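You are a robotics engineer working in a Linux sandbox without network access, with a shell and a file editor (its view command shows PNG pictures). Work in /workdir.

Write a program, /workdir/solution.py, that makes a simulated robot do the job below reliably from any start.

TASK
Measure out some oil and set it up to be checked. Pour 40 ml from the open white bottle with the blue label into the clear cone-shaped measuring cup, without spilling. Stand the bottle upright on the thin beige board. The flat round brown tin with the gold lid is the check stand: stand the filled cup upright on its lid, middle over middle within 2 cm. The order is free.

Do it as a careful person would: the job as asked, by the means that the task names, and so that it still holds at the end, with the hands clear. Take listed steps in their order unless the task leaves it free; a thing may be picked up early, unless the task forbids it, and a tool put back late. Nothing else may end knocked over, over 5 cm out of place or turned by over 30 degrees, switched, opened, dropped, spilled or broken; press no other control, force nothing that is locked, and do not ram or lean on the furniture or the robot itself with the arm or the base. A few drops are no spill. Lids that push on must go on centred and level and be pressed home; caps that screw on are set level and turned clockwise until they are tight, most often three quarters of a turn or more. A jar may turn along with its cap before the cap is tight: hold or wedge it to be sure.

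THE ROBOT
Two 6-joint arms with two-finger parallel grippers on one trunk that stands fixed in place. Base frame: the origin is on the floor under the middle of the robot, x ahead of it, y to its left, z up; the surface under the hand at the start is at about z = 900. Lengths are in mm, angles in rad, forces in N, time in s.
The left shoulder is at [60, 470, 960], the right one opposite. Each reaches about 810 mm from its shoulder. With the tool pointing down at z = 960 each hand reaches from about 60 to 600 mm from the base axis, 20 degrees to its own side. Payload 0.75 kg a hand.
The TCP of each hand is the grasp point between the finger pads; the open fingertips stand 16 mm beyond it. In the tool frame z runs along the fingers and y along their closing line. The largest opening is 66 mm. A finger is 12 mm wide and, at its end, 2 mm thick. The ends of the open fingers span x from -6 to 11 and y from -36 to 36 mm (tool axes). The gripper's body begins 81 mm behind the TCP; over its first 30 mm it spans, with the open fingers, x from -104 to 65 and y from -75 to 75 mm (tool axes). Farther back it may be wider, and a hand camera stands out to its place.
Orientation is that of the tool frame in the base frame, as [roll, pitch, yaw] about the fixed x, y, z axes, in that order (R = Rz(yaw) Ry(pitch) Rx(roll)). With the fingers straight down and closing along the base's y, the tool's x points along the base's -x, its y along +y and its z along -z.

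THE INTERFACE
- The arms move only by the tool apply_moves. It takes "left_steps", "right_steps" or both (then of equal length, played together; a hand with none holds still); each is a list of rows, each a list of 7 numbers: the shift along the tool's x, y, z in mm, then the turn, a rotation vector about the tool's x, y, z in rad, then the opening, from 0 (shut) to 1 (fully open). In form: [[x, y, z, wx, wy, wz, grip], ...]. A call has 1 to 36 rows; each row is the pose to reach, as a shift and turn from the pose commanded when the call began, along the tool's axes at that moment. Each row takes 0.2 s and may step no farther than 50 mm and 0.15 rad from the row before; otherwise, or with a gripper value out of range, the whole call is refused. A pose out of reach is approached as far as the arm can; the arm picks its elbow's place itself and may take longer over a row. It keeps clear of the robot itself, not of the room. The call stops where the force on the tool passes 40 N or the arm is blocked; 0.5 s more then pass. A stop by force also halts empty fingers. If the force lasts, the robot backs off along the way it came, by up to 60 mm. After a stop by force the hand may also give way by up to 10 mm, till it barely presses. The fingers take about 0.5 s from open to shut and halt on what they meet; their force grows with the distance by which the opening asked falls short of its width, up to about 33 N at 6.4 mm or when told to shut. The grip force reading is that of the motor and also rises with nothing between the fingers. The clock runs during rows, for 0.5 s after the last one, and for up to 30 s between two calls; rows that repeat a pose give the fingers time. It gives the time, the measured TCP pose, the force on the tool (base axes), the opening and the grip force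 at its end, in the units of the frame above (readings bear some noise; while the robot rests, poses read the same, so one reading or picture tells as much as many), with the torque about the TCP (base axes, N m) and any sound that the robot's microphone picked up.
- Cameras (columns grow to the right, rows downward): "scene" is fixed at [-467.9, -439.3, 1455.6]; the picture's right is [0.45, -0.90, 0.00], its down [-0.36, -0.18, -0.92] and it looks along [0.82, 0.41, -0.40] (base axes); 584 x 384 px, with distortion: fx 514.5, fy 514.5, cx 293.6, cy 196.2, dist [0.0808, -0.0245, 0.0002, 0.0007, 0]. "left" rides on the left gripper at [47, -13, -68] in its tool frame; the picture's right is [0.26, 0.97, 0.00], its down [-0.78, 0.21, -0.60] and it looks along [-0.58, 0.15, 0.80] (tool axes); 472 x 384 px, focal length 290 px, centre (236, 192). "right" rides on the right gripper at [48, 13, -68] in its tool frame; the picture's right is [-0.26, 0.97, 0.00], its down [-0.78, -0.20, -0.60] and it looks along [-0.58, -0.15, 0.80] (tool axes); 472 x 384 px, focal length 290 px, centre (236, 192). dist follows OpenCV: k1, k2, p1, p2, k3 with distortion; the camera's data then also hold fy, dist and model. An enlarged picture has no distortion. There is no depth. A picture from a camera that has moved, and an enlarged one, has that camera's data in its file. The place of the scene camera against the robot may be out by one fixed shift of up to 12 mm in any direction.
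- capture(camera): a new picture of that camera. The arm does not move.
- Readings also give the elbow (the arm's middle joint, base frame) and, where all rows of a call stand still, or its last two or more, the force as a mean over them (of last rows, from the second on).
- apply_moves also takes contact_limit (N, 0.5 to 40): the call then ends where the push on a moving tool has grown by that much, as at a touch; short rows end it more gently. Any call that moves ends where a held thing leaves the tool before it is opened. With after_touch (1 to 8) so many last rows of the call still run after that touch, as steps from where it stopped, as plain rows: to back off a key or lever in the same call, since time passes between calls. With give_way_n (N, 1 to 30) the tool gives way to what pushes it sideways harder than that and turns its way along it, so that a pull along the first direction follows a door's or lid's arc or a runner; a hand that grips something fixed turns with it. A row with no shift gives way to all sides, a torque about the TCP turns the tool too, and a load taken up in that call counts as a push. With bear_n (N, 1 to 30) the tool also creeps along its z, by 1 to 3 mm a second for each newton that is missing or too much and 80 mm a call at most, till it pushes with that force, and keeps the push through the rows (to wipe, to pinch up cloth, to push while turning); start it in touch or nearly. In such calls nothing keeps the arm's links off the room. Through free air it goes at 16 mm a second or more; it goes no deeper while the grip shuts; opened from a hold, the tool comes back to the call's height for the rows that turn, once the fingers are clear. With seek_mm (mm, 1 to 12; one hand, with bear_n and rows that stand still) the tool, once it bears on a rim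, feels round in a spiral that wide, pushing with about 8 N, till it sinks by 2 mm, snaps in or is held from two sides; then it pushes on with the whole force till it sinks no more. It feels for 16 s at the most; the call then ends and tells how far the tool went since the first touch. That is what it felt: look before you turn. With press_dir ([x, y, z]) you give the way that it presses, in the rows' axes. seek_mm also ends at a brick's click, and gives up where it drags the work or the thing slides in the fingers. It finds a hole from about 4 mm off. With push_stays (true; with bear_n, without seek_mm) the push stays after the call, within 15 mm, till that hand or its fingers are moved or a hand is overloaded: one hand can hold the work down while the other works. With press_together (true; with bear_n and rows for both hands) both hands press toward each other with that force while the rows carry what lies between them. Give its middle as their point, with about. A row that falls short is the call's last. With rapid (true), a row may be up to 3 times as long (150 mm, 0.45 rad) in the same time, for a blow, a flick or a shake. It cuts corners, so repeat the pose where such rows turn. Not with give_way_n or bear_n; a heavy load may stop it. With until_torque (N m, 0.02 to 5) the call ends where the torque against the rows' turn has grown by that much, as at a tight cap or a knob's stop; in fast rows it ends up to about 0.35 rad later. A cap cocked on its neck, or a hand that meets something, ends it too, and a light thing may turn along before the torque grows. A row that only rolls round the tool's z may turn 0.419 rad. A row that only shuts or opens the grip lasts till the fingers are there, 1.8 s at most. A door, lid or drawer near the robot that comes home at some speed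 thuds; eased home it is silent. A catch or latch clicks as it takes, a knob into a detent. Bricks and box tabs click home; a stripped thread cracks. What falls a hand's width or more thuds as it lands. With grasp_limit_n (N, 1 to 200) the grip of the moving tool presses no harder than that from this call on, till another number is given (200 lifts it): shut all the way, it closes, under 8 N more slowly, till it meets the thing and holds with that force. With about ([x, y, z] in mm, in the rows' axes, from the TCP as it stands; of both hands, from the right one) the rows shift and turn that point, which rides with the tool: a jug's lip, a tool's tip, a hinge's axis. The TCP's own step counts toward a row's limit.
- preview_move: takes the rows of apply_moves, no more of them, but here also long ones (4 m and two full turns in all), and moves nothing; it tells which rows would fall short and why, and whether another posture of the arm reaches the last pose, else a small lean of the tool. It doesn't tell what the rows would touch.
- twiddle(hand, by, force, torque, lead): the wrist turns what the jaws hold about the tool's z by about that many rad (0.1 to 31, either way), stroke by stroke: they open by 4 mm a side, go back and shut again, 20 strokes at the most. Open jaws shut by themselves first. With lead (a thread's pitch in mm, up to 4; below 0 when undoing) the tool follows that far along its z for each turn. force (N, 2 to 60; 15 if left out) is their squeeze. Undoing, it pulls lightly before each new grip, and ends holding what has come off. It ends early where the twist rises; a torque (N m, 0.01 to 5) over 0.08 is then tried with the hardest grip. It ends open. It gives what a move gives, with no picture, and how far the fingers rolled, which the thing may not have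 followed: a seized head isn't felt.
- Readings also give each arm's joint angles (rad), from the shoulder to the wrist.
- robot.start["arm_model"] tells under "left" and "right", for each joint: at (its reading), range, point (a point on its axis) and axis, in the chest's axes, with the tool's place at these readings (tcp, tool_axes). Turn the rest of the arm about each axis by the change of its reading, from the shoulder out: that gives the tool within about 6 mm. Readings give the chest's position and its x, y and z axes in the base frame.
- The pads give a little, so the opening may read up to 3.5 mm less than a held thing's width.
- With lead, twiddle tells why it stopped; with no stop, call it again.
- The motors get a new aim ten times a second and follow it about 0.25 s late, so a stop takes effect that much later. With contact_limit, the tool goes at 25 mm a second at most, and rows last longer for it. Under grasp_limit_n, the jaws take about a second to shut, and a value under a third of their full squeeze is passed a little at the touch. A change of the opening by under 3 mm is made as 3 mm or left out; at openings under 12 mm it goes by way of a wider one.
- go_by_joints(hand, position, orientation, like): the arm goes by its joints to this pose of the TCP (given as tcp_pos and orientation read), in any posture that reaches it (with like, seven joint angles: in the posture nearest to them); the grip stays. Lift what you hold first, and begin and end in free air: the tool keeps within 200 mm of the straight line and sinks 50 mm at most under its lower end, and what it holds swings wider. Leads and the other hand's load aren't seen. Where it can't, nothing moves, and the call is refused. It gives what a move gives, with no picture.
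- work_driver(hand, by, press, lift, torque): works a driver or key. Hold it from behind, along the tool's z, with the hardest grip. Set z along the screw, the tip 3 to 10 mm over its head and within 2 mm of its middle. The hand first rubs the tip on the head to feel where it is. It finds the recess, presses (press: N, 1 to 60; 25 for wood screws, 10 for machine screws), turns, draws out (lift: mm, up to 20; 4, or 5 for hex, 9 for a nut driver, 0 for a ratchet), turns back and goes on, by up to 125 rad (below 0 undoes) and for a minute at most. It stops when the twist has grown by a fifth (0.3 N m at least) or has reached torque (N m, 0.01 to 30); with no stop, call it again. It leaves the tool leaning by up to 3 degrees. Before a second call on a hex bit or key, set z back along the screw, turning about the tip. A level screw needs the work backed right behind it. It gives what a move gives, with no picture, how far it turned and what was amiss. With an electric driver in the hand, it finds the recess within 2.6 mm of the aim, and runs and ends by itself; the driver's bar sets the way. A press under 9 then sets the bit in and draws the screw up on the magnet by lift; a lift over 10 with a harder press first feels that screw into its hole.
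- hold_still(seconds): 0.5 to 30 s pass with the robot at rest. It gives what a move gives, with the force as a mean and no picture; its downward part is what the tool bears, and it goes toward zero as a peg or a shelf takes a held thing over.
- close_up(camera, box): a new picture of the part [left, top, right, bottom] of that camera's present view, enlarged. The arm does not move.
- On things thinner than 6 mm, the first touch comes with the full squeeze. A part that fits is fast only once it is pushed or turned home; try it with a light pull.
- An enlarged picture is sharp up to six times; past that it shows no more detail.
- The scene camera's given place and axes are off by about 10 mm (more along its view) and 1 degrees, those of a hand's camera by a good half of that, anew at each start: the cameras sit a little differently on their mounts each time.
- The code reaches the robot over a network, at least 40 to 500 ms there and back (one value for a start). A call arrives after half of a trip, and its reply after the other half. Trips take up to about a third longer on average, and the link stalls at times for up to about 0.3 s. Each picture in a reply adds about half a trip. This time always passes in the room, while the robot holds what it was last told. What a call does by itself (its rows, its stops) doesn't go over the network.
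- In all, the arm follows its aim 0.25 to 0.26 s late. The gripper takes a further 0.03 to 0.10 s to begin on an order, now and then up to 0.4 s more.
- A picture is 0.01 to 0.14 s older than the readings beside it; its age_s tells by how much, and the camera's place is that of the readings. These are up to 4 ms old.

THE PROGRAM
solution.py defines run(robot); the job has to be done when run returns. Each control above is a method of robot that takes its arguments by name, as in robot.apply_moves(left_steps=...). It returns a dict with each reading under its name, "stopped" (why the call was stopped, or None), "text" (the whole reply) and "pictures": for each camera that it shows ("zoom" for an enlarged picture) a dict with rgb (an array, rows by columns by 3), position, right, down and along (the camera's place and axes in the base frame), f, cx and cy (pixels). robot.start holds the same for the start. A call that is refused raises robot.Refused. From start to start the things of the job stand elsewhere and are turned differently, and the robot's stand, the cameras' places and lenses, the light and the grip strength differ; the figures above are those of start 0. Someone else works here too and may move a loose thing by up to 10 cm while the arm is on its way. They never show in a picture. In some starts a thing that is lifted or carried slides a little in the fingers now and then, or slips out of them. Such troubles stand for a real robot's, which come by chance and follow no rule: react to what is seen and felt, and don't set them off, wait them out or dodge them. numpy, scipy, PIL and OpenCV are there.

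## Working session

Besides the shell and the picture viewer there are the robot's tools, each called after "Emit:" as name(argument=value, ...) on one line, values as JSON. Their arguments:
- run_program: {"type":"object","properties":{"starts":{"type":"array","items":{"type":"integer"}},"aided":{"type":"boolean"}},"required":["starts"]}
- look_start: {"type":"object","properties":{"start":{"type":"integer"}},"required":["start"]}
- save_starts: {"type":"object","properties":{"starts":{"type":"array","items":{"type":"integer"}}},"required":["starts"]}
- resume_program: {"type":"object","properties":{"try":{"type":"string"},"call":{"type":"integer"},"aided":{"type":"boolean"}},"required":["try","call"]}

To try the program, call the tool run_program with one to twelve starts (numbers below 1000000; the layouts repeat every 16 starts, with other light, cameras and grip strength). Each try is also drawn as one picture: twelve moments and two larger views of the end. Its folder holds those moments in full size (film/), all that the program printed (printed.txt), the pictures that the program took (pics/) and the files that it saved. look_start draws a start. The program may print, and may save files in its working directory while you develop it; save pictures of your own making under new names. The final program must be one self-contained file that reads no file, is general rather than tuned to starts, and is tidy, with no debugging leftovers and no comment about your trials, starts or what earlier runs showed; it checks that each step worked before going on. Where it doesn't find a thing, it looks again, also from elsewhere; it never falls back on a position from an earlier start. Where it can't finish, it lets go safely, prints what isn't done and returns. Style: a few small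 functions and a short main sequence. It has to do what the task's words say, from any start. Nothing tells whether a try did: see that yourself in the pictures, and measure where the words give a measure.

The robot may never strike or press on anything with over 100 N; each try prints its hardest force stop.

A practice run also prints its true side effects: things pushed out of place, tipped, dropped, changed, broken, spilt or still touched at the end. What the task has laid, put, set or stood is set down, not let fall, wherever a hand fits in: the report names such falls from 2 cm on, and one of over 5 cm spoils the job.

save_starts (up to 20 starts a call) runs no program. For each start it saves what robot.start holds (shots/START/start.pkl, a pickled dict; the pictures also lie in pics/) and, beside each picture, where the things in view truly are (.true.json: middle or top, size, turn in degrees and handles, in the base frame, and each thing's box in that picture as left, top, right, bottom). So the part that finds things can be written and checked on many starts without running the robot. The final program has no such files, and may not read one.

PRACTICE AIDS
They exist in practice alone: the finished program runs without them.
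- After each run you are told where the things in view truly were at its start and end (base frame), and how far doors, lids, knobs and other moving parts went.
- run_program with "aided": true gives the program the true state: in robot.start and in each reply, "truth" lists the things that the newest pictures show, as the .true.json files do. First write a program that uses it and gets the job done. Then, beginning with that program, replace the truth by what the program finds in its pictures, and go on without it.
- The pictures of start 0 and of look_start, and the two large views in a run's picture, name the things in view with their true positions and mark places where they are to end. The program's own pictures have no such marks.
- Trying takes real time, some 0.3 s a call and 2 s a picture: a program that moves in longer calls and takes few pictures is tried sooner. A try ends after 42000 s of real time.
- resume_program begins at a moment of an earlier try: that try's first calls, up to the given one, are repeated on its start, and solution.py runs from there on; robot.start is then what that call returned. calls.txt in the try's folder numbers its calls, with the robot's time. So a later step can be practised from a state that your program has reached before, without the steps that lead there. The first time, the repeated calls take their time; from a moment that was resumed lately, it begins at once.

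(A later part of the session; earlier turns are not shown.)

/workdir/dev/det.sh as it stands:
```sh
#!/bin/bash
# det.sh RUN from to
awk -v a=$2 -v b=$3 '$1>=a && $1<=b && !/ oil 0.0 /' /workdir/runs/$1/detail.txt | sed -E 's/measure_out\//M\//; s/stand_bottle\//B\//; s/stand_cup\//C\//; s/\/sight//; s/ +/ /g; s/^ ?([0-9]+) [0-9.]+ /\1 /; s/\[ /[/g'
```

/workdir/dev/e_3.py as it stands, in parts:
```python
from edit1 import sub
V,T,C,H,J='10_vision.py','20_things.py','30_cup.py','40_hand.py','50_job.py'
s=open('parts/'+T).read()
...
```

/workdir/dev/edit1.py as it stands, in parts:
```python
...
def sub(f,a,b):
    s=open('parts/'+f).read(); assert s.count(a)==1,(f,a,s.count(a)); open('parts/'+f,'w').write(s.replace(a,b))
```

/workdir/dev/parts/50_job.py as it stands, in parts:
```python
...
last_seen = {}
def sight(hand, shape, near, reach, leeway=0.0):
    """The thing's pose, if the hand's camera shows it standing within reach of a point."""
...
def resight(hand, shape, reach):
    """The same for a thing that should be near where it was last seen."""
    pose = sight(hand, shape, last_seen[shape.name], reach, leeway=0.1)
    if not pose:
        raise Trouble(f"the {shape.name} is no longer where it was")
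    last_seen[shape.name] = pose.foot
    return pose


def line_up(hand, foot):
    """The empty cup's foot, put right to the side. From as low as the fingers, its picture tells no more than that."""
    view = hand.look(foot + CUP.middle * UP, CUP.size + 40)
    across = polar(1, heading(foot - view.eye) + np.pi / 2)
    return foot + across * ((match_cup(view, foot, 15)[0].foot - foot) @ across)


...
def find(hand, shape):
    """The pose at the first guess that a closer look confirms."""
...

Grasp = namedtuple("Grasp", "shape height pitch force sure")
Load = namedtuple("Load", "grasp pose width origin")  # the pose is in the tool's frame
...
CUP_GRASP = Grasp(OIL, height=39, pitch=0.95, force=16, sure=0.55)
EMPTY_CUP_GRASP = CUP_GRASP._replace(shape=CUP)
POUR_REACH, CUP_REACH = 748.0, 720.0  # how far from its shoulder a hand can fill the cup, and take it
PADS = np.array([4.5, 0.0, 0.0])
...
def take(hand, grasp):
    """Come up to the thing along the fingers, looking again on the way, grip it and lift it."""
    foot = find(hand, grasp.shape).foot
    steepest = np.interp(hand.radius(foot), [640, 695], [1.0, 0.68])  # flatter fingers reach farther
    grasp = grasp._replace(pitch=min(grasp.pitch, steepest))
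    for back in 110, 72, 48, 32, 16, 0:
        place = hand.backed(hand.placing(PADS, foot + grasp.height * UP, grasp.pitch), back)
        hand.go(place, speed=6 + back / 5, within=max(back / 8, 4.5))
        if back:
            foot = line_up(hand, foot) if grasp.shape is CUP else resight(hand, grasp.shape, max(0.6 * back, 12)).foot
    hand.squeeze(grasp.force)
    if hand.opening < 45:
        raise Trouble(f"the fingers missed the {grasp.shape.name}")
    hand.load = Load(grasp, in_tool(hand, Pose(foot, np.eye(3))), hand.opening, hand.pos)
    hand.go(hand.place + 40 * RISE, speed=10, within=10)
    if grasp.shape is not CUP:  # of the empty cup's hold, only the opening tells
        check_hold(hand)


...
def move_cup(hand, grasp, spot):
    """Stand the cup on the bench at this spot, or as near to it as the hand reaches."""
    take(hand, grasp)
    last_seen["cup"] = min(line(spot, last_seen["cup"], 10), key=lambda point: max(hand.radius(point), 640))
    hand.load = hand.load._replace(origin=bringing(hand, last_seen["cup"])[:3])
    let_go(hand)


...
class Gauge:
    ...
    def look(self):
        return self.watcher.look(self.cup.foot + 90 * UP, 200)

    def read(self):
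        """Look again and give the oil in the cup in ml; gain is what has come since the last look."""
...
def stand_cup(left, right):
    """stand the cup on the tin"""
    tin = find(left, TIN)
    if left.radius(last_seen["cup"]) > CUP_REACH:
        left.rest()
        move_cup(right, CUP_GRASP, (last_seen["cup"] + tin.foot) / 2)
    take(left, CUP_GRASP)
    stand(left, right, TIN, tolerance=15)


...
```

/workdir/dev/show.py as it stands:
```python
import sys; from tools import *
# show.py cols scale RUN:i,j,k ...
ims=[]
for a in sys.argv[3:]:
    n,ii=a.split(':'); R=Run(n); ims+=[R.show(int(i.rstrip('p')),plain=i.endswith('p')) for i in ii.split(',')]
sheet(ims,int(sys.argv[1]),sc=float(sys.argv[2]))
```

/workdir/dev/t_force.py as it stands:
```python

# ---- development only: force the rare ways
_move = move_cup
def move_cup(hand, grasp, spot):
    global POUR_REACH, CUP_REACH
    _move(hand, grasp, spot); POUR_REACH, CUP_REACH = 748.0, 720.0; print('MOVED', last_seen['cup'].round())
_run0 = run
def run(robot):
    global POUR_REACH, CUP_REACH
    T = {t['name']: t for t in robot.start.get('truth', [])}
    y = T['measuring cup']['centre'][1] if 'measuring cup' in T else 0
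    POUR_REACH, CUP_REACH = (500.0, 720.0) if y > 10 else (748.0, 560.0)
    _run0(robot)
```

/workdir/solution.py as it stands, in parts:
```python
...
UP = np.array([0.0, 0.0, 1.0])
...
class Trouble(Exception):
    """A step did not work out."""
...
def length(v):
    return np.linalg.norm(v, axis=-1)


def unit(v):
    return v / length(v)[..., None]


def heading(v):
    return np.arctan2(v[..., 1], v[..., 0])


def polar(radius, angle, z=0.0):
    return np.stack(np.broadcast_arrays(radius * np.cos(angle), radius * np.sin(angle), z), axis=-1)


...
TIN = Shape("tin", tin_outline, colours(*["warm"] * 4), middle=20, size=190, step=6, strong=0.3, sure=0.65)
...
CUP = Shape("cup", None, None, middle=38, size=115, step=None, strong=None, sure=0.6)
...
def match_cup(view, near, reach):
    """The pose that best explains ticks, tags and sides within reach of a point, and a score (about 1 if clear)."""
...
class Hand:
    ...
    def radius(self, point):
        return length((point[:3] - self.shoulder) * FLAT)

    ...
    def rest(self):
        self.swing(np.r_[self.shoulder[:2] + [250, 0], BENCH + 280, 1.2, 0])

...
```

Emit:
run_program(starts=[123,139,135,133], aided=true)

```text
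start 123: the program ran to its end; ended at 433 s after 352 calls; force stops 0; side effects: none; picture: runs/038_start123/film.png
truly, at the start (base frame, mm): oil bottle middle [455.0, 6.0, 979.0], turned -14.0 degrees; measuring cup middle [520.0, 96.0, 938.0], turned 14.0 degrees; batch board middle [370.0, -225.0, 903.0], turned -5.0 degrees; wax tin middle [368.0, 137.0, 914.0], turned 31.0 degrees; drill bit middle [446.0, -650.0, 1119.0], turned to 0.0 degrees (shut 0.0, open 360.0); drill head middle [444.0, -650.0, 1306.0], slid to -0.0 (shut 0.0, open 192.0); lid middle [350.0, 20.0, 908.0], turned -90.0 degrees; third depth wheel middle [400.0, -650.0, 1398.0], turned to 180.0 degrees (shut 0.0, open 180.0); hinge arm middle [597.0, -261.0, 940.0], turned to -0.0 degrees (shut 0.0, open 100.0)
truly, at the end (base frame, mm): oil bottle middle [367.0, -226.0, 985.0], turned -32.0 degrees; measuring cup middle [375.0, 136.0, 966.0], turned 6.0 degrees; batch board middle [370.0, -225.0, 903.0], turned -5.0 degrees; wax tin middle [368.0, 137.0, 914.0], turned 31.0 degrees; lid middle [350.0, 20.0, 908.0], turned -90.0 degrees; hinge arm middle [597.0, -179.0, 940.0], turned to -0.0 degrees (shut 0.0, open 100.0); cup hinge middle [615.0, -178.0, 910.0], turned -88.0 degrees; hinge arm middle [597.0, -261.0, 940.0], turned to -0.0 degrees (shut 0.0, open 100.0)
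truly, parts that move: drill bit turns from 0 (shut) to 360 (open) degrees: 0 at the start, 0 to 0 on the way, 0 at the end; drill head slides from 0 (shut) to 192 (open) mm: -0 at the start, -0 to -0 on the way, -0 at the end; third depth wheel turns from 0 (shut) to 180 (open) degrees: 180 at the start, 180 to 180 on the way, 180 at the end; hinge arm turns from 0 (shut) to 100 (open) degrees: -0 at the start, -0 to -0 on the way, -0 at the end; hinge arm turns from 0 (shut) to 100 (open) degrees: -0 at the start, -0 to -0 on the way, -0 at the end; hinge arm turns from 0 (shut) to 100 (open) degrees: -0 at the start, -0 to -0 on the way, -0 at the end; hinge arm turns from 0 (shut) to 100 (open) degrees: -0 at the start, -0 to -0 on the way, -0 at the end; hinge arm turns from 0 (shut) to 100 (open) degrees: -0 at the start, -0 to -0 on the way, -0 at the end
71 The bottle stands on the board, 2 mm from its middle.
119 MOVED [478. -12. 900.]
273 The cup holds 40 ml.
300 The bottle stands on the board, 3 mm from its middle.
352 The cup stands on the tin, 7 mm from its middle.

start 139: the program ran to its end; ended at 384 s after 359 calls; force stops 0; side effects: none; picture: runs/038_start139/film.png
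truly, at the start (base frame, mm): oil bottle middle [455.0, 6.0, 979.0], turned -14.0 degrees; measuring cup middle [520.0, 96.0, 938.0], turned 14.0 degrees; batch board middle [370.0, -225.0, 903.0], turned -5.0 degrees; wax tin middle [368.0, 137.0, 914.0], turned 31.0 degrees; lid middle [350.0, 20.0, 908.0], turned -90.0 degrees; hinge arm middle [597.0, -179.0, 940.0], turned to -0.0 degrees (shut 0.0, open 100.0); hinge arm middle [597.0, -261.0, 940.0], turned to -0.0 degrees (shut 0.0, open 100.0); cup hinge middle [615.0, -178.0, 910.0], turned -88.0 degrees
truly, at the end (base frame, mm): oil bottle middle [373.0, -218.0, 985.0], turned -41.0 degrees; measuring cup middle [367.0, 138.0, 966.0], turned 5.0 degrees; batch board middle [370.0, -225.0, 903.0], turned -5.0 degrees; wax tin middle [368.0, 137.0, 914.0], turned 31.0 degrees; lid middle [350.0, 20.0, 908.0], turned -90.0 degrees; hinge arm middle [597.0, -179.0, 940.0], turned to -0.0 degrees (shut 0.0, open 100.0); cup hinge middle [615.0, -178.0, 910.0], turned -88.0 degrees; hinge arm middle [597.0, -261.0, 940.0], turned to -0.0 degrees (shut 0.0, open 100.0)
truly, parts that move: hinge arm turns from 0 (shut) to 100 (open) degrees: -0 at the start, -0 to -0 on the way, -0 at the end; hinge arm turns from 0 (shut) to 100 (open) degrees: -0 at the start, -0 to -0 on the way, -0 at the end; drill bit turns from 0 (shut) to 360 (open) degrees: 0 at the start, 0 to 0 on the way, 0 at the end; drill head slides from 0 (shut) to 192 (open) mm: -0 at the start, -0 to -0 on the way, -0 at the end; hinge arm turns from 0 (shut) to 100 (open) degrees: -0 at the start, -0 to -0 on the way, -0 at the end; hinge arm turns from 0 (shut) to 100 (open) degrees: -0 at the start, -0 to -0 on the way, -0 at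 the end; hinge arm turns from 0 (shut) to 100 (open) degrees: -0 at the start, -0 to -0 on the way, -0 at the end; hinge arm turns from 0 (shut) to 100 (open) degrees: -0 at the start, -0 to -0 on the way, -0 at the end
71 The bottle stands on the board, 1 mm from its middle.
120 MOVED [480. -10. 900.]
275 The cup holds 41 ml.
304 The bottle stands on the board, 7 mm from its middle.
359 The cup stands on the tin, 2 mm from its middle.

start 135: the program ran to its end; ended at 317 s after 322 calls; force stops 0; side effects: none; picture: runs/038_start135/film.png
truly, at the start (base frame, mm): oil bottle middle [400.0, -190.0, 979.0], turned -90.0 degrees; measuring cup middle [425.0, -99.0, 938.0], turned 46.0 degrees; batch board middle [367.0, -330.0, 903.0], turned 59.0 degrees; wax tin middle [369.0, 212.0, 914.0], turned 40.0 degrees; lid middle [300.0, -130.0, 908.0], turned -90.0 degrees; hinge arm middle [547.0, -329.0, 940.0], turned to -0.0 degrees (shut 0.0, open 100.0); door panel middle [644.0, 328.0, 963.0], turned -90.0 degrees; hinge arm middle [547.0, -411.0, 940.0], turned to -0.0 degrees (shut 0.0, open 100.0); door panel middle [644.0, 331.0, 945.0], turned -91.0 degrees; cup hinge middle [565.0, -328.0, 910.0], turned -88.0 degrees; door panel middle [645.0, 337.0, 927.0], turned -89.0 degrees; door panel middle [645.0, 340.0, 909.0], turned -90.0 degrees
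truly, at the end (base frame, mm): oil bottle middle [360.0, -328.0, 985.0], turned -107.0 degrees; measuring cup middle [366.0, 207.0, 966.0], turned 67.0 degrees; batch board middle [367.0, -330.0, 903.0], turned 59.0 degrees; wax tin middle [369.0, 212.0, 914.0], turned 40.0 degrees; lid middle [300.0, -130.0, 908.0], turned -90.0 degrees; door panel middle [644.0, 328.0, 963.0], turned -90.0 degrees; door panel middle [644.0, 331.0, 945.0], turned -91.0 degrees; door panel middle [645.0, 337.0, 927.0], turned -89.0 degrees; door panel middle [645.0, 340.0, 909.0], turned -90.0 degrees; bored door panel middle [640.0, -65.0, 909.0], turned -89.0 degrees
truly, parts that move: hinge arm turns from 0 (shut) to 100 (open) degrees: -0 at the start, -0 to -0 on the way, -0 at the end; hinge arm turns from 0 (shut) to 100 (open) degrees: -0 at the start, -0 to -0 on the way, -0 at the end; drill bit turns from 0 (shut) to 360 (open) degrees: 0 at the start, 0 to 0 on the way, 0 at the end; drill head slides from 0 (shut) to 192 (open) mm: -0 at the start, -0 to -0 on the way, -0 at the end; hinge arm turns from 0 (shut) to 100 (open) degrees: -0 at the start, -0 to -0 on the way, -0 at the end; third depth wheel turns from 0 (shut) to 180 (open) degrees: 180 at the start, 180 to 180 on the way, 180 at the end; hinge arm turns from 0 (shut) to 100 (open) degrees: -0 at the start, -0 to -0 on the way, -0 at the end; hinge arm turns from 0 (shut) to 100 (open) degrees: -0 at the start, -0 to -0 on the way, -0 at the end
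180 The cup holds 39 ml.
224 The bottle stands on the board, 7 mm from its middle.
276 MOVED [395.  59. 893.]
322 The cup stands on the tin, 6 mm from its middle.

start 133: the program ran to its end; ended at 523 s after 417 calls; force stops 0; side effects: none; picture: runs/038_start133/film.png
truly, at the start (base frame, mm): oil bottle middle [432.0, -154.0, 979.0], turned -121.0 degrees; measuring cup middle [516.0, -38.0, 938.0], turned 117.0 degrees; batch board middle [425.0, -341.0, 903.0], turned 26.0 degrees; wax tin middle [363.0, 110.0, 914.0], turned 84.0 degrees; lid middle [350.0, -130.0, 908.0], turned -90.0 degrees; second cup bit middle [445.0, 809.0, 1102.0], turned to 0.0 degrees (shut 0.0, open 360.0); second boring head middle [444.0, 809.0, 1290.0], slid to -0.0 (shut 0.0, open 192.0); hinge arm middle [597.0, -329.0, 940.0], turned to -0.0 degrees (shut 0.0, open 100.0); second depth wheel middle [399.0, 809.0, 1398.0], turned to 180.0 degrees (shut 0.0, open 180.0); cup hinge middle [615.0, -328.0, 910.0], turned -88.0 degrees; hinge arm middle [597.0, -411.0, 940.0], turned to -0.0 degrees (shut 0.0, open 100.0)
truly, at the end (base frame, mm): oil bottle middle [424.0, -340.0, 985.0], turned -137.0 degrees; measuring cup middle [433.0, 53.0, 938.0], turned 128.0 degrees; batch board middle [425.0, -341.0, 903.0], turned 26.0 degrees; wax tin middle [363.0, 110.0, 914.0], turned 84.0 degrees; second cup bit middle [445.0, 809.0, 1102.0], turned to 0.0 degrees (shut 0.0, open 360.0); second boring head middle [444.0, 809.0, 1290.0], slid to -0.0 (shut 0.0, open 192.0); hinge arm middle [597.0, -411.0, 940.0], turned to -0.0 degrees (shut 0.0, open 100.0); hinge arm middle [597.0, -329.0, 940.0], turned to -0.0 degrees (shut 0.0,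 open 100.0); second depth wheel middle [399.0, 809.0, 1398.0], turned to 180.0 degrees (shut 0.0, open 180.0); cup hinge middle [615.0, -412.0, 910.0], turned -93.0 degrees; cup hinge middle [615.0, -328.0, 910.0], turned -88.0 degrees; lid middle [350.0, -130.0, 908.0], turned -90.0 degrees; hinge arm middle [675.0, -412.0, 940.0], turned to -0.0 degrees (shut 0.0, open 100.0)
truly, parts that move: second cup bit turns from 0 (shut) to 360 (open) degrees: 0 at the start, 0 to 0 on the way, 0 at the end; second boring head slides from 0 (shut) to 192 (open) mm: -0 at the start, -0 to -0 on the way, -0 at the end; hinge arm turns from 0 (shut) to 100 (open) degrees: -0 at the start, -0 to -0 on the way, -0 at the end; second depth wheel turns from 0 (shut) to 180 (open) degrees: 180 at the start, 180 to 180 on the way, 180 at the end; hinge arm turns from 0 (shut) to 100 (open) degrees: -0 at the start, -0 to -0 on the way, -0 at the end; hinge arm turns from 0 (shut) to 100 (open) degrees: -0 at the start, -0 to -0 on the way, -0 at the end; hinge arm turns from 0 (shut) to 100 (open) degrees: -0 at the start, -0 to -0 on the way, -0 at the end; hinge arm turns from 0 (shut) to 100 (open) degrees: -0 at the start, -0 to -0 on the way, -0 at the end
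168 The cup holds 39 ml.
220 The bottle stands on the board, 2 mm from its middle.
275 MOVED [435.  42. 904.]
279 Trouble: the cup is no longer where it was.
297 Trouble: the cup is no longer where it was.
315 Trouble: the cup is no longer where it was.
333 Trouble: the cup is no longer where it was.
351 Trouble: the cup is no longer where it was.
369 Trouble: the cup is no longer where it was.
387 Trouble: the cup is no longer where it was.
405 Trouble: the cup is no longer where it was.
417 Not done: stand the cup on the tin.
```

```bash
cd /workdir/dev; ./det.sh 038_start133 275 316 | cut -c1-110; python show.py 4 0.8 038_start133:277,279,295,297
```

```text
275 MOVED [435. 42. 904.]
277 C/take/find cup 0.71 [428.6 61.1 902. ] err [-4.4 8.1 2. ] tilt 0.1
279 C/take cup 0.30 [430.9 60.6 899.1] err [-2.1 7.6 -0.9] tilt 1.1
279 Trouble: the cup is no longer where it was.
293 C/find tin 0.87 [363.6 112.8 896. ] err [0.6 2.8 -4. ] tilt 0.3
295 C/take/find cup 0.78 [426.3 62.6 900.6] err [-6.7 9.6 0.6] tilt 1.5
297 C/take cup 0.31 [500.4 5.1 867.5] err [67.4 -47.9 -32.5] tilt 10.9
297 Trouble: the cup is no longer where it was.
311 C/find tin 0.85 [363. 113.7 895.1] err [0. 3.7 -4.9] tilt 0.1
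313 C/take/find cup 0.75 [426.6 62.9 900.5] err [-6.4 9.9 0.5] tilt 1.6
315 C/take cup 0.29 [431.4 60.4 898.4] err [-1.6 7.4 -1.6] tilt 1.4
315 Trouble: the cup is no longer where it was.
```

View /workdir/dev/v.png

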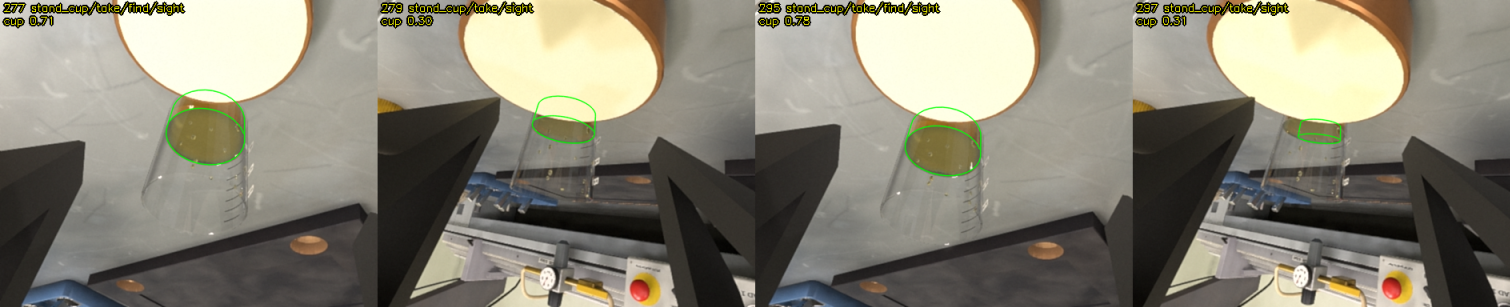

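```bash
cd /workdir/dev; python - <<'E'
from edit1 import sub
J='50_job.py'
sub(J,'''    """The same for a thing that should be near where it was last seen."""
    pose = sight(hand, shape, last_seen[shape.name], reach, leeway=0.1)
    if not pose:
        raise Trouble(f"the {shape.name} is no longer where it was")
    last_seen[shape.name] = pose.foot
    return pose


def line_up(hand, foot):
    """The empty cup's foot, put right to the side. From as low as the fingers, its picture tells no more than that."""
    view = hand.look(foot + CUP.middle * UP, CUP.size + 40)
    across = polar(1, heading(foot - view.eye) + np.pi / 2)
    return foot + across * ((match_cup(view, foot, 15)[0].foot - foot) @ across)
''','''    """The foot of a thing that should be near where it was last seen."""
    pose = sight(hand, shape, last_seen[shape.name], reach, leeway=0.1)
    if not pose:
        raise Trouble(f"the {shape.name} is no longer where it was")
    return pose.foot


def line_up(hand, shape, reach):
    """The same for the cup where no oil shows. From as low as the fingers, it only tells how far aside it is."""
    foot = last_seen[shape.name]
    view = hand.look(foot + CUP.middle * UP, CUP.size + 40)
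    across = polar(1, heading(foot - view.eye) + np.pi / 2)
    return foot + across * ((match_cup(view, foot, min(reach, 15))[0].foot - foot) @ across)
''')
sub(J,'''            foot = line_up(hand, foot) if grasp.shape is CUP else resight(hand, grasp.shape, max(0.6 * back, 12)).foot
''','''            foot = last_seen[grasp.shape.name] = grasp.guide(hand, grasp.shape, max(0.6 * back, 12))
''')
sub(J,'''"shape height pitch force sure")''','''"shape height pitch force sure guide", defaults=[resight])''')
sub(J,'''EMPTY_CUP_GRASP = CUP_GRASP._replace(shape=CUP)
''','''HIDDEN_OIL_GRASP = CUP_GRASP._replace(guide=line_up)
EMPTY_CUP_GRASP = HIDDEN_OIL_GRASP._replace(shape=CUP)
''')
sub(J,'''    tin = find(left, TIN)
    if left.radius(last_seen["cup"]) > CUP_REACH:
        left.rest()
        move_cup(right, CUP_GRASP, (last_seen["cup"] + tin.foot) / 2)
    take(left, CUP_GRASP)
''','''    tin = find(left, TIN).foot
    if left.radius(last_seen["cup"]) > CUP_REACH:
        left.rest()
        move_cup(right, CUP_GRASP, (2 * last_seen["cup"] + tin) / 3)
    right_behind_tin = 60 < length(last_seen["cup"] - tin) < 112
    take(left, HIDDEN_OIL_GRASP if right_behind_tin else CUP_GRASP)
''')
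sub(J,'right_behind_tin = ','close_by_tin = ')
sub(J,'if right_behind_tin else','if close_by_tin else')
E
python - <<'E'
s=open('t_force.py').read()
s=s.replace("    _move(hand, grasp, spot);","    if hand.side == 'right': spot = last_seen['tin'] + 100 * unit(last_seen['cup'] - last_seen['tin'])\n    _move(hand, grasp, spot);")
open('t_force.py','w').write(s)
E
grep -n "resight" parts/*.py | cut -c1-140; ./build.sh dev/t_force.py dev/spy.py; python -m py_compile ../solution.py && echo ok
```

```text
parts/50_job.py:19:def resight(hand, shape, reach):
parts/50_job.py:66:Grasp = namedtuple("Grasp", "shape height pitch force sure guide", defaults=[resight])
ok
```

Emit:
run_program(starts=[149,148,143], aided=true)

```text
start 149: the program ran to its end; ended at 449 s after 330 calls; force stops 0; side effects: none; picture: runs/039_start149/film.png
truly, at the start (base frame, mm): oil bottle middle [432.0, -154.0, 979.0], turned -121.0 degrees; measuring cup middle [516.0, -38.0, 938.0], turned 117.0 degrees; batch board middle [425.0, -341.0, 903.0], turned 26.0 degrees; wax tin middle [363.0, 110.0, 914.0], turned 84.0 degrees; lid middle [350.0, -130.0, 908.0], turned -90.0 degrees; hinge arm middle [597.0, -329.0, 940.0], turned to -0.0 degrees (shut 0.0, open 100.0); cup hinge middle [615.0, -328.0, 910.0], turned -88.0 degrees; hinge arm middle [597.0, -411.0, 940.0], turned to -0.0 degrees (shut 0.0, open 100.0)
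truly, at the end (base frame, mm): oil bottle middle [422.0, -342.0, 985.0], turned -142.0 degrees; measuring cup middle [363.0, 110.0, 966.0], turned 126.0 degrees; batch board middle [425.0, -341.0, 903.0], turned 26.0 degrees; wax tin middle [363.0, 110.0, 914.0], turned 84.0 degrees; lid middle [350.0, -130.0, 908.0], turned -90.0 degrees
truly, parts that move: hinge arm turns from 0 (shut) to 100 (open) degrees: -0 at the start, -0 to -0 on the way, -0 at the end; hinge arm turns from 0 (shut) to 100 (open) degrees: -0 at the start, -0 to -0 on the way, -0 at the end; hinge arm turns from 0 (shut) to 100 (open) degrees: -0 at the start, -0 to -0 on the way, -0 at the end; hinge arm turns from 0 (shut) to 100 (open) degrees: -0 at the start, -0 to -0 on the way, -0 at the end; hinge arm turns from 0 (shut) to 100 (open) degrees: -0 at the start, -0 to -0 on the way, -0 at the end; hinge arm turns from 0 (shut) to 100 (open) degrees: -0 at the start, -0 to -0 on the way, -0 at the end; air valve lever turns from 0 (shut) to 90 (open) degrees: 90 at the start, 90 to 90 on the way, 90 at the end; emergency stop button slides from 0 (shut) to 12 (open) mm: 0 at the start, 0 to 0 on the way, 0 at the end
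173 The cup holds 40 ml.
220 SHORT stand_bottle/stand/release/go ["right hand out of reach, approached as far as the arm can: row 3 (row 3: the arm can't take that pose from this posture; short by "]
223 The bottle stands on the board, 3 mm from its middle.
277 MOVED [436.  42. 903.]
330 The cup stands on the tin, 0 mm from its middle.

start 148: the program ran to its end; ended at 280 s after 312 calls; force stops 0; side effects: none; picture: runs/039_start148/film.png
truly, at the start (base frame, mm): oil bottle middle [431.0, -175.0, 979.0], turned -69.0 degrees; measuring cup middle [439.0, -41.0, 938.0], turned 84.0 degrees; batch board middle [358.0, -307.0, 903.0], turned 88.0 degrees; wax tin middle [407.0, 131.0, 914.0], turned 90.0 degrees; lid middle [300.0, -130.0, 908.0], turned -90.0 degrees; hinge arm middle [547.0, -329.0, 940.0], turned to -0.0 degrees (shut 0.0, open 100.0); hinge arm middle [547.0, -411.0, 940.0], turned to -0.0 degrees (shut 0.0, open 100.0); cup hinge middle [565.0, -328.0, 910.0], turned -88.0 degrees; door panel middle [644.0, 328.0, 963.0], turned -90.0 degrees; hinge arm middle [625.0, -329.0, 940.0], turned to -0.0 degrees (shut 0.0, open 100.0); door panel middle [644.0, 331.0, 945.0], turned -91.0 degrees; cup hinge middle [565.0, -412.0, 910.0], turned -93.0 degrees; door panel middle [645.0, 337.0, 927.0], turned -89.0 degrees
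truly, at the end (base frame, mm): oil bottle middle [357.0, -312.0, 985.0], turned -83.0 degrees; measuring cup middle [412.0, 136.0, 966.0], turned 92.0 degrees; batch board middle [358.0, -307.0, 903.0], turned 88.0 degrees; wax tin middle [407.0, 131.0, 914.0], turned 90.0 degrees; lid middle [300.0, -130.0, 908.0], turned -90.0 degrees; door panel middle [644.0, 328.0, 963.0], turned -90.0 degrees; door panel middle [644.0, 331.0, 945.0], turned -91.0 degrees; door panel middle [645.0, 337.0, 927.0], turned -89.0 degrees; bored door panel middle [640.0, -65.0, 909.0], turned -89.0 degrees; hinge arm middle [547.0, -329.0, 940.0], turned to -0.0 degrees (shut 0.0, open 100.0); door panel middle [645.0, 340.0, 909.0], turned -90.0 degrees; cup hinge middle [565.0, -328.0, 910.0], turned -88.0 degrees; first head switch middle [799.0, 175.0, 1085.0], turned to 90.0 degrees (shut 0.0, open 90.0)
truly, parts that move: hinge arm turns from 0 (shut) to 100 (open) degrees: -0 at the start, -0 to -0 on the way, -0 at the end; hinge arm turns from 0 (shut) to 100 (open) degrees: -0 at the start, -0 to -0 on the way, -0 at the end; hinge arm turns from 0 (shut) to 100 (open) degrees: -0 at the start, -0 to -0 on the way, -0 at the end; drill bit turns from 0 (shut) to 360 (open) degrees: 0 at the start, 0 to 0 on the way, 0 at the end; drill head slides from 0 (shut) to 192 (open) mm: -0 at the start, -0 to -0 on the way, -0 at the end; hinge arm turns from 0 (shut) to 100 (open) degrees: -0 at the start, -0 to -0 on the way, -0 at the end; third depth wheel turns from 0 (shut) to 180 (open) degrees: 180 at the start, 180 to 180 on the way, 180 at the end; hinge arm turns from 0 (shut) to 100 (open) degrees: -0 at the start, -0 to -0 on the way, -0 at the end
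178 The cup holds 40 ml.
209 The bottle stands on the board, 7 mm from its middle.
260 MOVED [422.  30. 898.]
312 The cup stands on the tin, 7 mm from its middle.

start 143: the program ran to its end; ended at 708 s after 499 calls; force stops 0; side effects: none; picture: runs/039_start143/film.png
truly, at the start (base frame, mm): oil bottle middle [437.0, -101.0, 979.0], turned 148.0 degrees; measuring cup middle [429.0, 28.0, 938.0], turned -165.0 degrees; batch board middle [331.0, -383.0, 903.0], turned -113.0 degrees; wax tin middle [440.0, 239.0, 914.0], turned -141.0 degrees; lid middle [300.0, -80.0, 908.0], turned -90.0 degrees; hinge arm middle [547.0, -279.0, 940.0], turned to -0.0 degrees (shut 0.0, open 100.0); door panel middle [644.0, 378.0, 963.0], turned -90.0 degrees; door panel middle [644.0, 381.0, 945.0], turned -91.0 degrees; door panel middle [645.0, 387.0, 927.0], turned -89.0 degrees; cup hinge middle [565.0, -278.0, 910.0], turned -88.0 degrees; hinge arm middle [547.0, -361.0, 940.0], turned to -0.0 degrees (shut 0.0, open 100.0); door panel middle [645.0, 390.0, 909.0], turned -90.0 degrees
truly, at the end (base frame, mm): oil bottle middle [329.0, -388.0, 985.0], turned 117.0 degrees; measuring cup middle [439.0, -55.0, 938.0], turned -170.0 degrees; batch board middle [331.0, -383.0, 903.0], turned -113.0 degrees; wax tin middle [440.0, 239.0, 914.0], turned -141.0 degrees; hinge arm middle [547.0, -361.0, 940.0], turned to -0.0 degrees (shut 0.0, open 100.0); cup hinge middle [565.0, -362.0, 910.0], turned -93.0 degrees; hinge arm middle [547.0, -279.0, 940.0], turned to -0.0 degrees (shut 0.0, open 100.0); door panel middle [644.0, 378.0, 963.0], turned -90.0 degrees; hinge arm middle [625.0, -362.0, 940.0], turned to -0.0 degrees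 (shut 0.0, open 100.0); door panel middle [644.0, 381.0, 945.0], turned -91.0 degrees; cup hinge middle [565.0, -278.0, 910.0], turned -88.0 degrees; door panel middle [645.0, 387.0, 927.0], turned -89.0 degrees; door panel middle [645.0, 390.0, 909.0], turned -90.0 degrees; hinge arm middle [625.0, -279.0, 940.0], turned to -0.0 degrees (shut 0.0, open 100.0); cup hinge middle [643.0, -362.0, 910.0], turned -90.0 degrees
truly, parts that move: hinge arm turns from 0 (shut) to 100 (open) degrees: -0 at the start, -0 to -0 on the way, -0 at the end; hinge arm turns from 0 (shut) to 100 (open) degrees: -0 at the start, -0 to -0 on the way, -0 at the end; hinge arm turns from 0 (shut) to 100 (open) degrees: -0 at the start, -0 to -0 on the way, -0 at the end; hinge arm turns from 0 (shut) to 100 (open) degrees: -0 at the start, -0 to -0 on the way, -0 at the end; hinge arm turns from 0 (shut) to 100 (open) degrees: -0 at the start, -0 to -0 on the way, -0 at the end; air valve lever turns from 0 (shut) to 90 (open) degrees: 90 at the start, 90 to 90 on the way, 90 at the end; emergency stop button slides from 0 (shut) to 12 (open) mm: 0 at the start, 0 to 0 on the way, 0 at the end; pressure knob turns from 0 (shut) to 180 (open) degrees: 120 at the start, 120 to 120 on the way, 120 at the end
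67 The bottle stands on the board, 7 mm from its middle.
118 MOVED [433. -49. 898.]
158 Trouble: the bottle is not to be seen.
205 Trouble: the bottle is not to be seen.
252 Trouble: the bottle is not to be seen.
299 Trouble: the bottle is not to be seen.
346 Trouble: the bottle is not to be seen.
393 Trouble: the bottle is not to be seen.
440 Trouble: the bottle is not to be seen.
487 Trouble: the bottle is not to be seen.
499 Not done: pour 40 ml of oil into the cup.
499 Not done: stand the bottle on the board.
499 Not done: stand the cup on the tin.
```

```bash
cd /workdir/dev; ./det.sh 039_start143 118 172 | sed -E 's/M\/pour\/fetch_cup\///' | cut -c1-100 | head -30; python show.py 4 0.8 039_start143:$(./det.sh 039_start143 118 172 | grep " bottle [0-9]" | head -4 | awk '{print $1}' | paste -sd,)
```

```text
118 MOVED [433. -49. 898.]
120 take/find bottle 0.71 [333.6 -392.6 911.7] err [4.6 -4.6 5.7] tilt 3.5
122 take/find bottle 0.62 [349.5 -392.2 871.7] err [20.5 -4.2 -34.3] tilt 7.5
124 take/find bottle 0.64 [334.6 -392. 909.4] err [5.6 -4. 3.4] tilt 2.9
126 take/find bottle 0.65 [333. -389.4 915.1] err [4. -1.4 9.1] tilt 3.5
128 take/find bottle 0.62 [336.6 -392.5 909.2] err [7.6 -4.5 3.2] tilt 3.9
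130 take/find bottle 0.62 [337.1 -399.9 904.9] err [8.1 -11.9 -1.1] tilt 4.0
132 take/find bottle 0.68 [334.1 -392.1 909.4] err [5.1 -4.1 3.4] tilt 2.8
134 take/find bottle 0.19 [411.3 -58.2 889. ] err [82.3 329.8 -17. ] tilt 0.2
136 take/find bottle 0.38 [582.3 -251.1 870. ] err [253.3 136.9 -36. ] tilt 6.2
138 take/find bottle 0.20 [251.9 -81.7 961.4] err [-77.1 306.3 55.4] tilt 0.1
140 take/find bottle 0.22 [296.9 -62.4 960. ] err [-32.1 325.6 54. ] tilt 0.3
142 take/find bottle 0.42 [628.8 -392.4 879.8] err [299.8 -4.4 -26.2] tilt 2.0
144 take/find bottle 0.33 [600.6 -327.6 952.7] err [271.6 60.4 46.7] tilt 2.2
146 take/find bottle 0.22 [272.8 40.7 957. ] err [-56.2 428.7 51. ] tilt 0.8
148 take/find bottle 0.25 [322.2 52.5 951.4] err [-6.8 440.5 45.4] tilt 0.9
150 take/find bottle 0.13 [444.7 -34.5 920.3] err [115.7 353.5 14.3] tilt 0.4
152 take/find bottle 0.26 [356. 26.5 955.7] err [27. 414.5 49.7] tilt 1.4
154 take/find bottle 0.20 [189.3 433.1 948.9] err [-139.7 821.1 42.9] tilt 0.6
156 take/find bottle 0.14 [516.8 547.9 915.8] err [187.8 935.9 9.8] tilt 0.8
158 take/find bottle 0.10 [544. 370.6 855.8] err [215. 758.6 -50.2] tilt 0.3
158 Trouble: the bottle is not to be seen.
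```

View /workdir/dev/v.png

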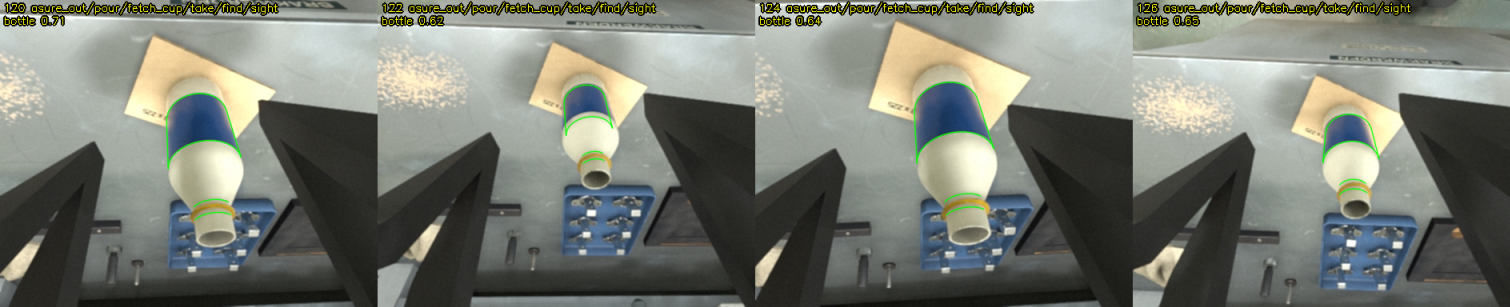

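```bash
cd /workdir; wc -l dev/parts/*.py; cat dev/parts/20_things.py
```

```text
  161 dev/parts/10_vision.py
  126 dev/parts/20_things.py
  139 dev/parts/30_cup.py
  180 dev/parts/40_hand.py
  402 dev/parts/50_job.py
 1008 total


# ---------------------------------------------------------------- things with a coloured outline
# An outline is given in the thing's own frame, for an eye at a given place, with the warmer colour on its left.

Shape = namedtuple("Shape", "name outline colours middle size step strong sure turns", defaults=[1])

MOUTH, RING = 158.0, 141.0
TOPS = {"tin": 28.0, "board": 6.0}
OIL_FLOOR, OIL_MARK = 1.0, 18.9


def drum(eye, radii, low, high, n, over_top):
    """An upright cone, anticlockwise; its upper edge is the far one (over_top) or the near one."""
    first, last = facing(eye, radii[0])
    foot, top = arc(radii[0], low, first, last), arc(radii[1], high, last, first + 2 * np.pi * over_top)
    return [foot, line(foot[..., -1, :], top[..., 0, :], n), top, line(top[..., -1, :], foot[..., 0, :], n)]


def bottle_outline(eye):
    """The blue label, and the two edges of the thickened yellow ring."""
    label = [curve[..., ::-1, :] for curve in drum(eye, (30.0, 30.0), 31.0, 94.5, 12, over_top=False)]
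    front, half = heading(eye), 4.3 * length(eye - RING * UP)[..., None] / length(eye[..., :2])[..., None]
    return [*label, arc(15, RING - half, front - 0.9, front + 0.9, 8), arc(15, RING + half, front + 0.9, front - 0.9, 8)]


def bottle_colours(view, scale):
    """The label without its lettering and gloss, and the ring thickened by 5 mm."""
    label = cv2.morphologyEx(np.clip(view.warm, -0.25, 0.05), cv2.MORPH_OPEN, disk(6 * scale))
    return [label] * 4 + [cv2.dilate(np.clip(view.warm, 0.3, 0.6), disk(5 * scale))] * 2


def colours(*names):
    return lambda view, scale: [getattr(view, name) for name in names]


def neck_outline(eye):
    """The yellow ring under the neck, and the dark opening."""
    front = heading(eye)
    return [arc(15.45, RING, front, front + 2 * np.pi, 32), arc(11.15, MOUTH, front + 2 * np.pi, front, 32)]


def tin_outline(eye):
    return drum(eye, (50.0, 50.0), 0.0, TOPS["tin"], 7, over_top=True)


def board_outline(eye):
    corners = np.array([[70, -45, 0], [70, 45, 0], [-70, 45, 0], [-70, -45, 0]])
    sides = [(line(a, b, 12), (a + b) / 2) for a, b in zip(corners, np.roll(corners, -1, axis=0))]
    return [side + TOPS["board"] * UP * ((eye - middle) @ middle < 0)[..., None, None] for side, middle in sides]


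def board_colours(view, scale):
    """Warmth, or the glare that bleaches it."""
    return [view.warm + 0.8 * np.maximum(view.light - np.log(180), 0)] * 4


def oil_radius(z):
    return 25.3 + 0.07 * z


def oil_outline(eye, level=OIL_MARK):
    """The oil's outline, and the near edge of its surface, below which it looks redder."""
    first, last = facing(eye, 26)
    return [*drum(eye, (oil_radius(OIL_FLOOR), oil_radius(level)), OIL_FLOOR, level, 4, over_top=True),
            arc(oil_radius(level), level, last - 0.3, first + 0.3, 28)]


BOTTLE = Shape("bottle", bottle_outline, bottle_colours, middle=65, size=190, step=6, strong=0.13, sure=0.72)
NECK = Shape("neck", neck_outline, colours("yellow", "light"), middle=MOUTH, size=100, step=2.5, strong=0.2, sure=0.6)
TIN = Shape("tin", tin_outline, colours(*["warm"] * 4), middle=20, size=190, step=6, strong=0.3, sure=0.65)
BOARD = Shape("board", board_outline, board_colours, middle=0, size=230, step=7, strong=0.18, sure=0.7, turns=18)
OIL = Shape("cup", oil_outline, colours("red", "red", "yellow", "red", "red"),
            middle=15, size=130, step=4, strong=0.1, sure=0.56)


def along(pose, height):
    return pose.foot + height * pose.axes[:, 2]


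def drawn(view, outline, pose, *more):
    """The outline in the base frame; pose.foot may hold many places."""
    eye = (view.eye - pose.foot) @ pose.axes
    return [pose.foot[..., None, :] + curve @ pose.axes.T for curve in outline(eye, *more)]


def nudged(pose, x, middle):
    """The pose shifted by x[:3] and turned by x[3:6] about the thing's middle."""
    axes = turn(x[3:6]) @ pose.axes
    return Pose(pose.foot + x[:3] + middle * (pose.axes[:, 2] - axes[:, 2]), axes)


def match(view, shape, poses, lean=0.03):
    """The best of these poses, fitted to the picture's edges, and the share of its outline that is seen."""
    scale = view.scale(along(poses[0], shape.middle).mean(axis=0))
    channels, gap = shape.colours(view, scale), 0.8 * shape.step * scale
    scores = np.array([view.contrast(channels, drawn(view, shape.outline, pose), gap, shape.strong) for pose in poses])
    fits = []
    for _ in range(6):
        which, where = np.unravel_index(scores.argmax(), scores.shape)
        pose = Pose(poses[which].foot[where], poses[which].axes)
        x, share = fit_edges(view, channels, lambda x: drawn(view, shape.outline, nudged(pose, x, shape.middle)),
                             np.array([15, 15, 15, lean, lean, 0.1]), shape.strong, 1.5 * gap, max(1.5, 0.9 * scale))
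        share -= max(length(x[:3]) - 35, 0) / 50  # an outline that has run far has shrunk or swollen onto something else
        fits.append((nudged(pose, x, shape.middle), share))
        if share > shape.sure + 0.12:
            break
        scores[:, length(poses[which].foot - pose.foot) < 3 * shape.step] -= 1
    return max(fits, key=lambda fit: fit[1])


def match_standing(view, shape, near, reach):
    """The same for a thing that stands upright within reach of a point. A wide search also allows for a tilted camera."""
    feet = near + grid(steps(reach, shape.step), steps(reach, shape.step), 15 * steps(reach // 45, 1))
    return match(view, shape, [Pose(feet, turn(UP * np.pi * k / shape.turns)) for k in range(shape.turns)])


def match_neck(view, near, axes, reach):
    """The same for the bottle's neck, with its mouth within reach of a point and leaning about like these axes."""
    mouths = near + grid(steps(reach, NECK.step), steps(reach, NECK.step), steps(reach, 15)) @ view.axes
    leaning = [turn(lean @ view.axes[:2]) @ axes for lean in grid(steps(0.12, 0.12), steps(0.12, 0.12))]
    poses = [Pose(mouths - MOUTH * axes[:, 2], axes) for axes in leaning]
    fits = [match(view, NECK, poses, lean=0.08)]
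    if fits[0][1] < NECK.sure + 0.1:
        fits += [match(view, NECK, [pose], lean=0.08) for pose in poses]
    return max(fits, key=lambda fit: fit[1])
```

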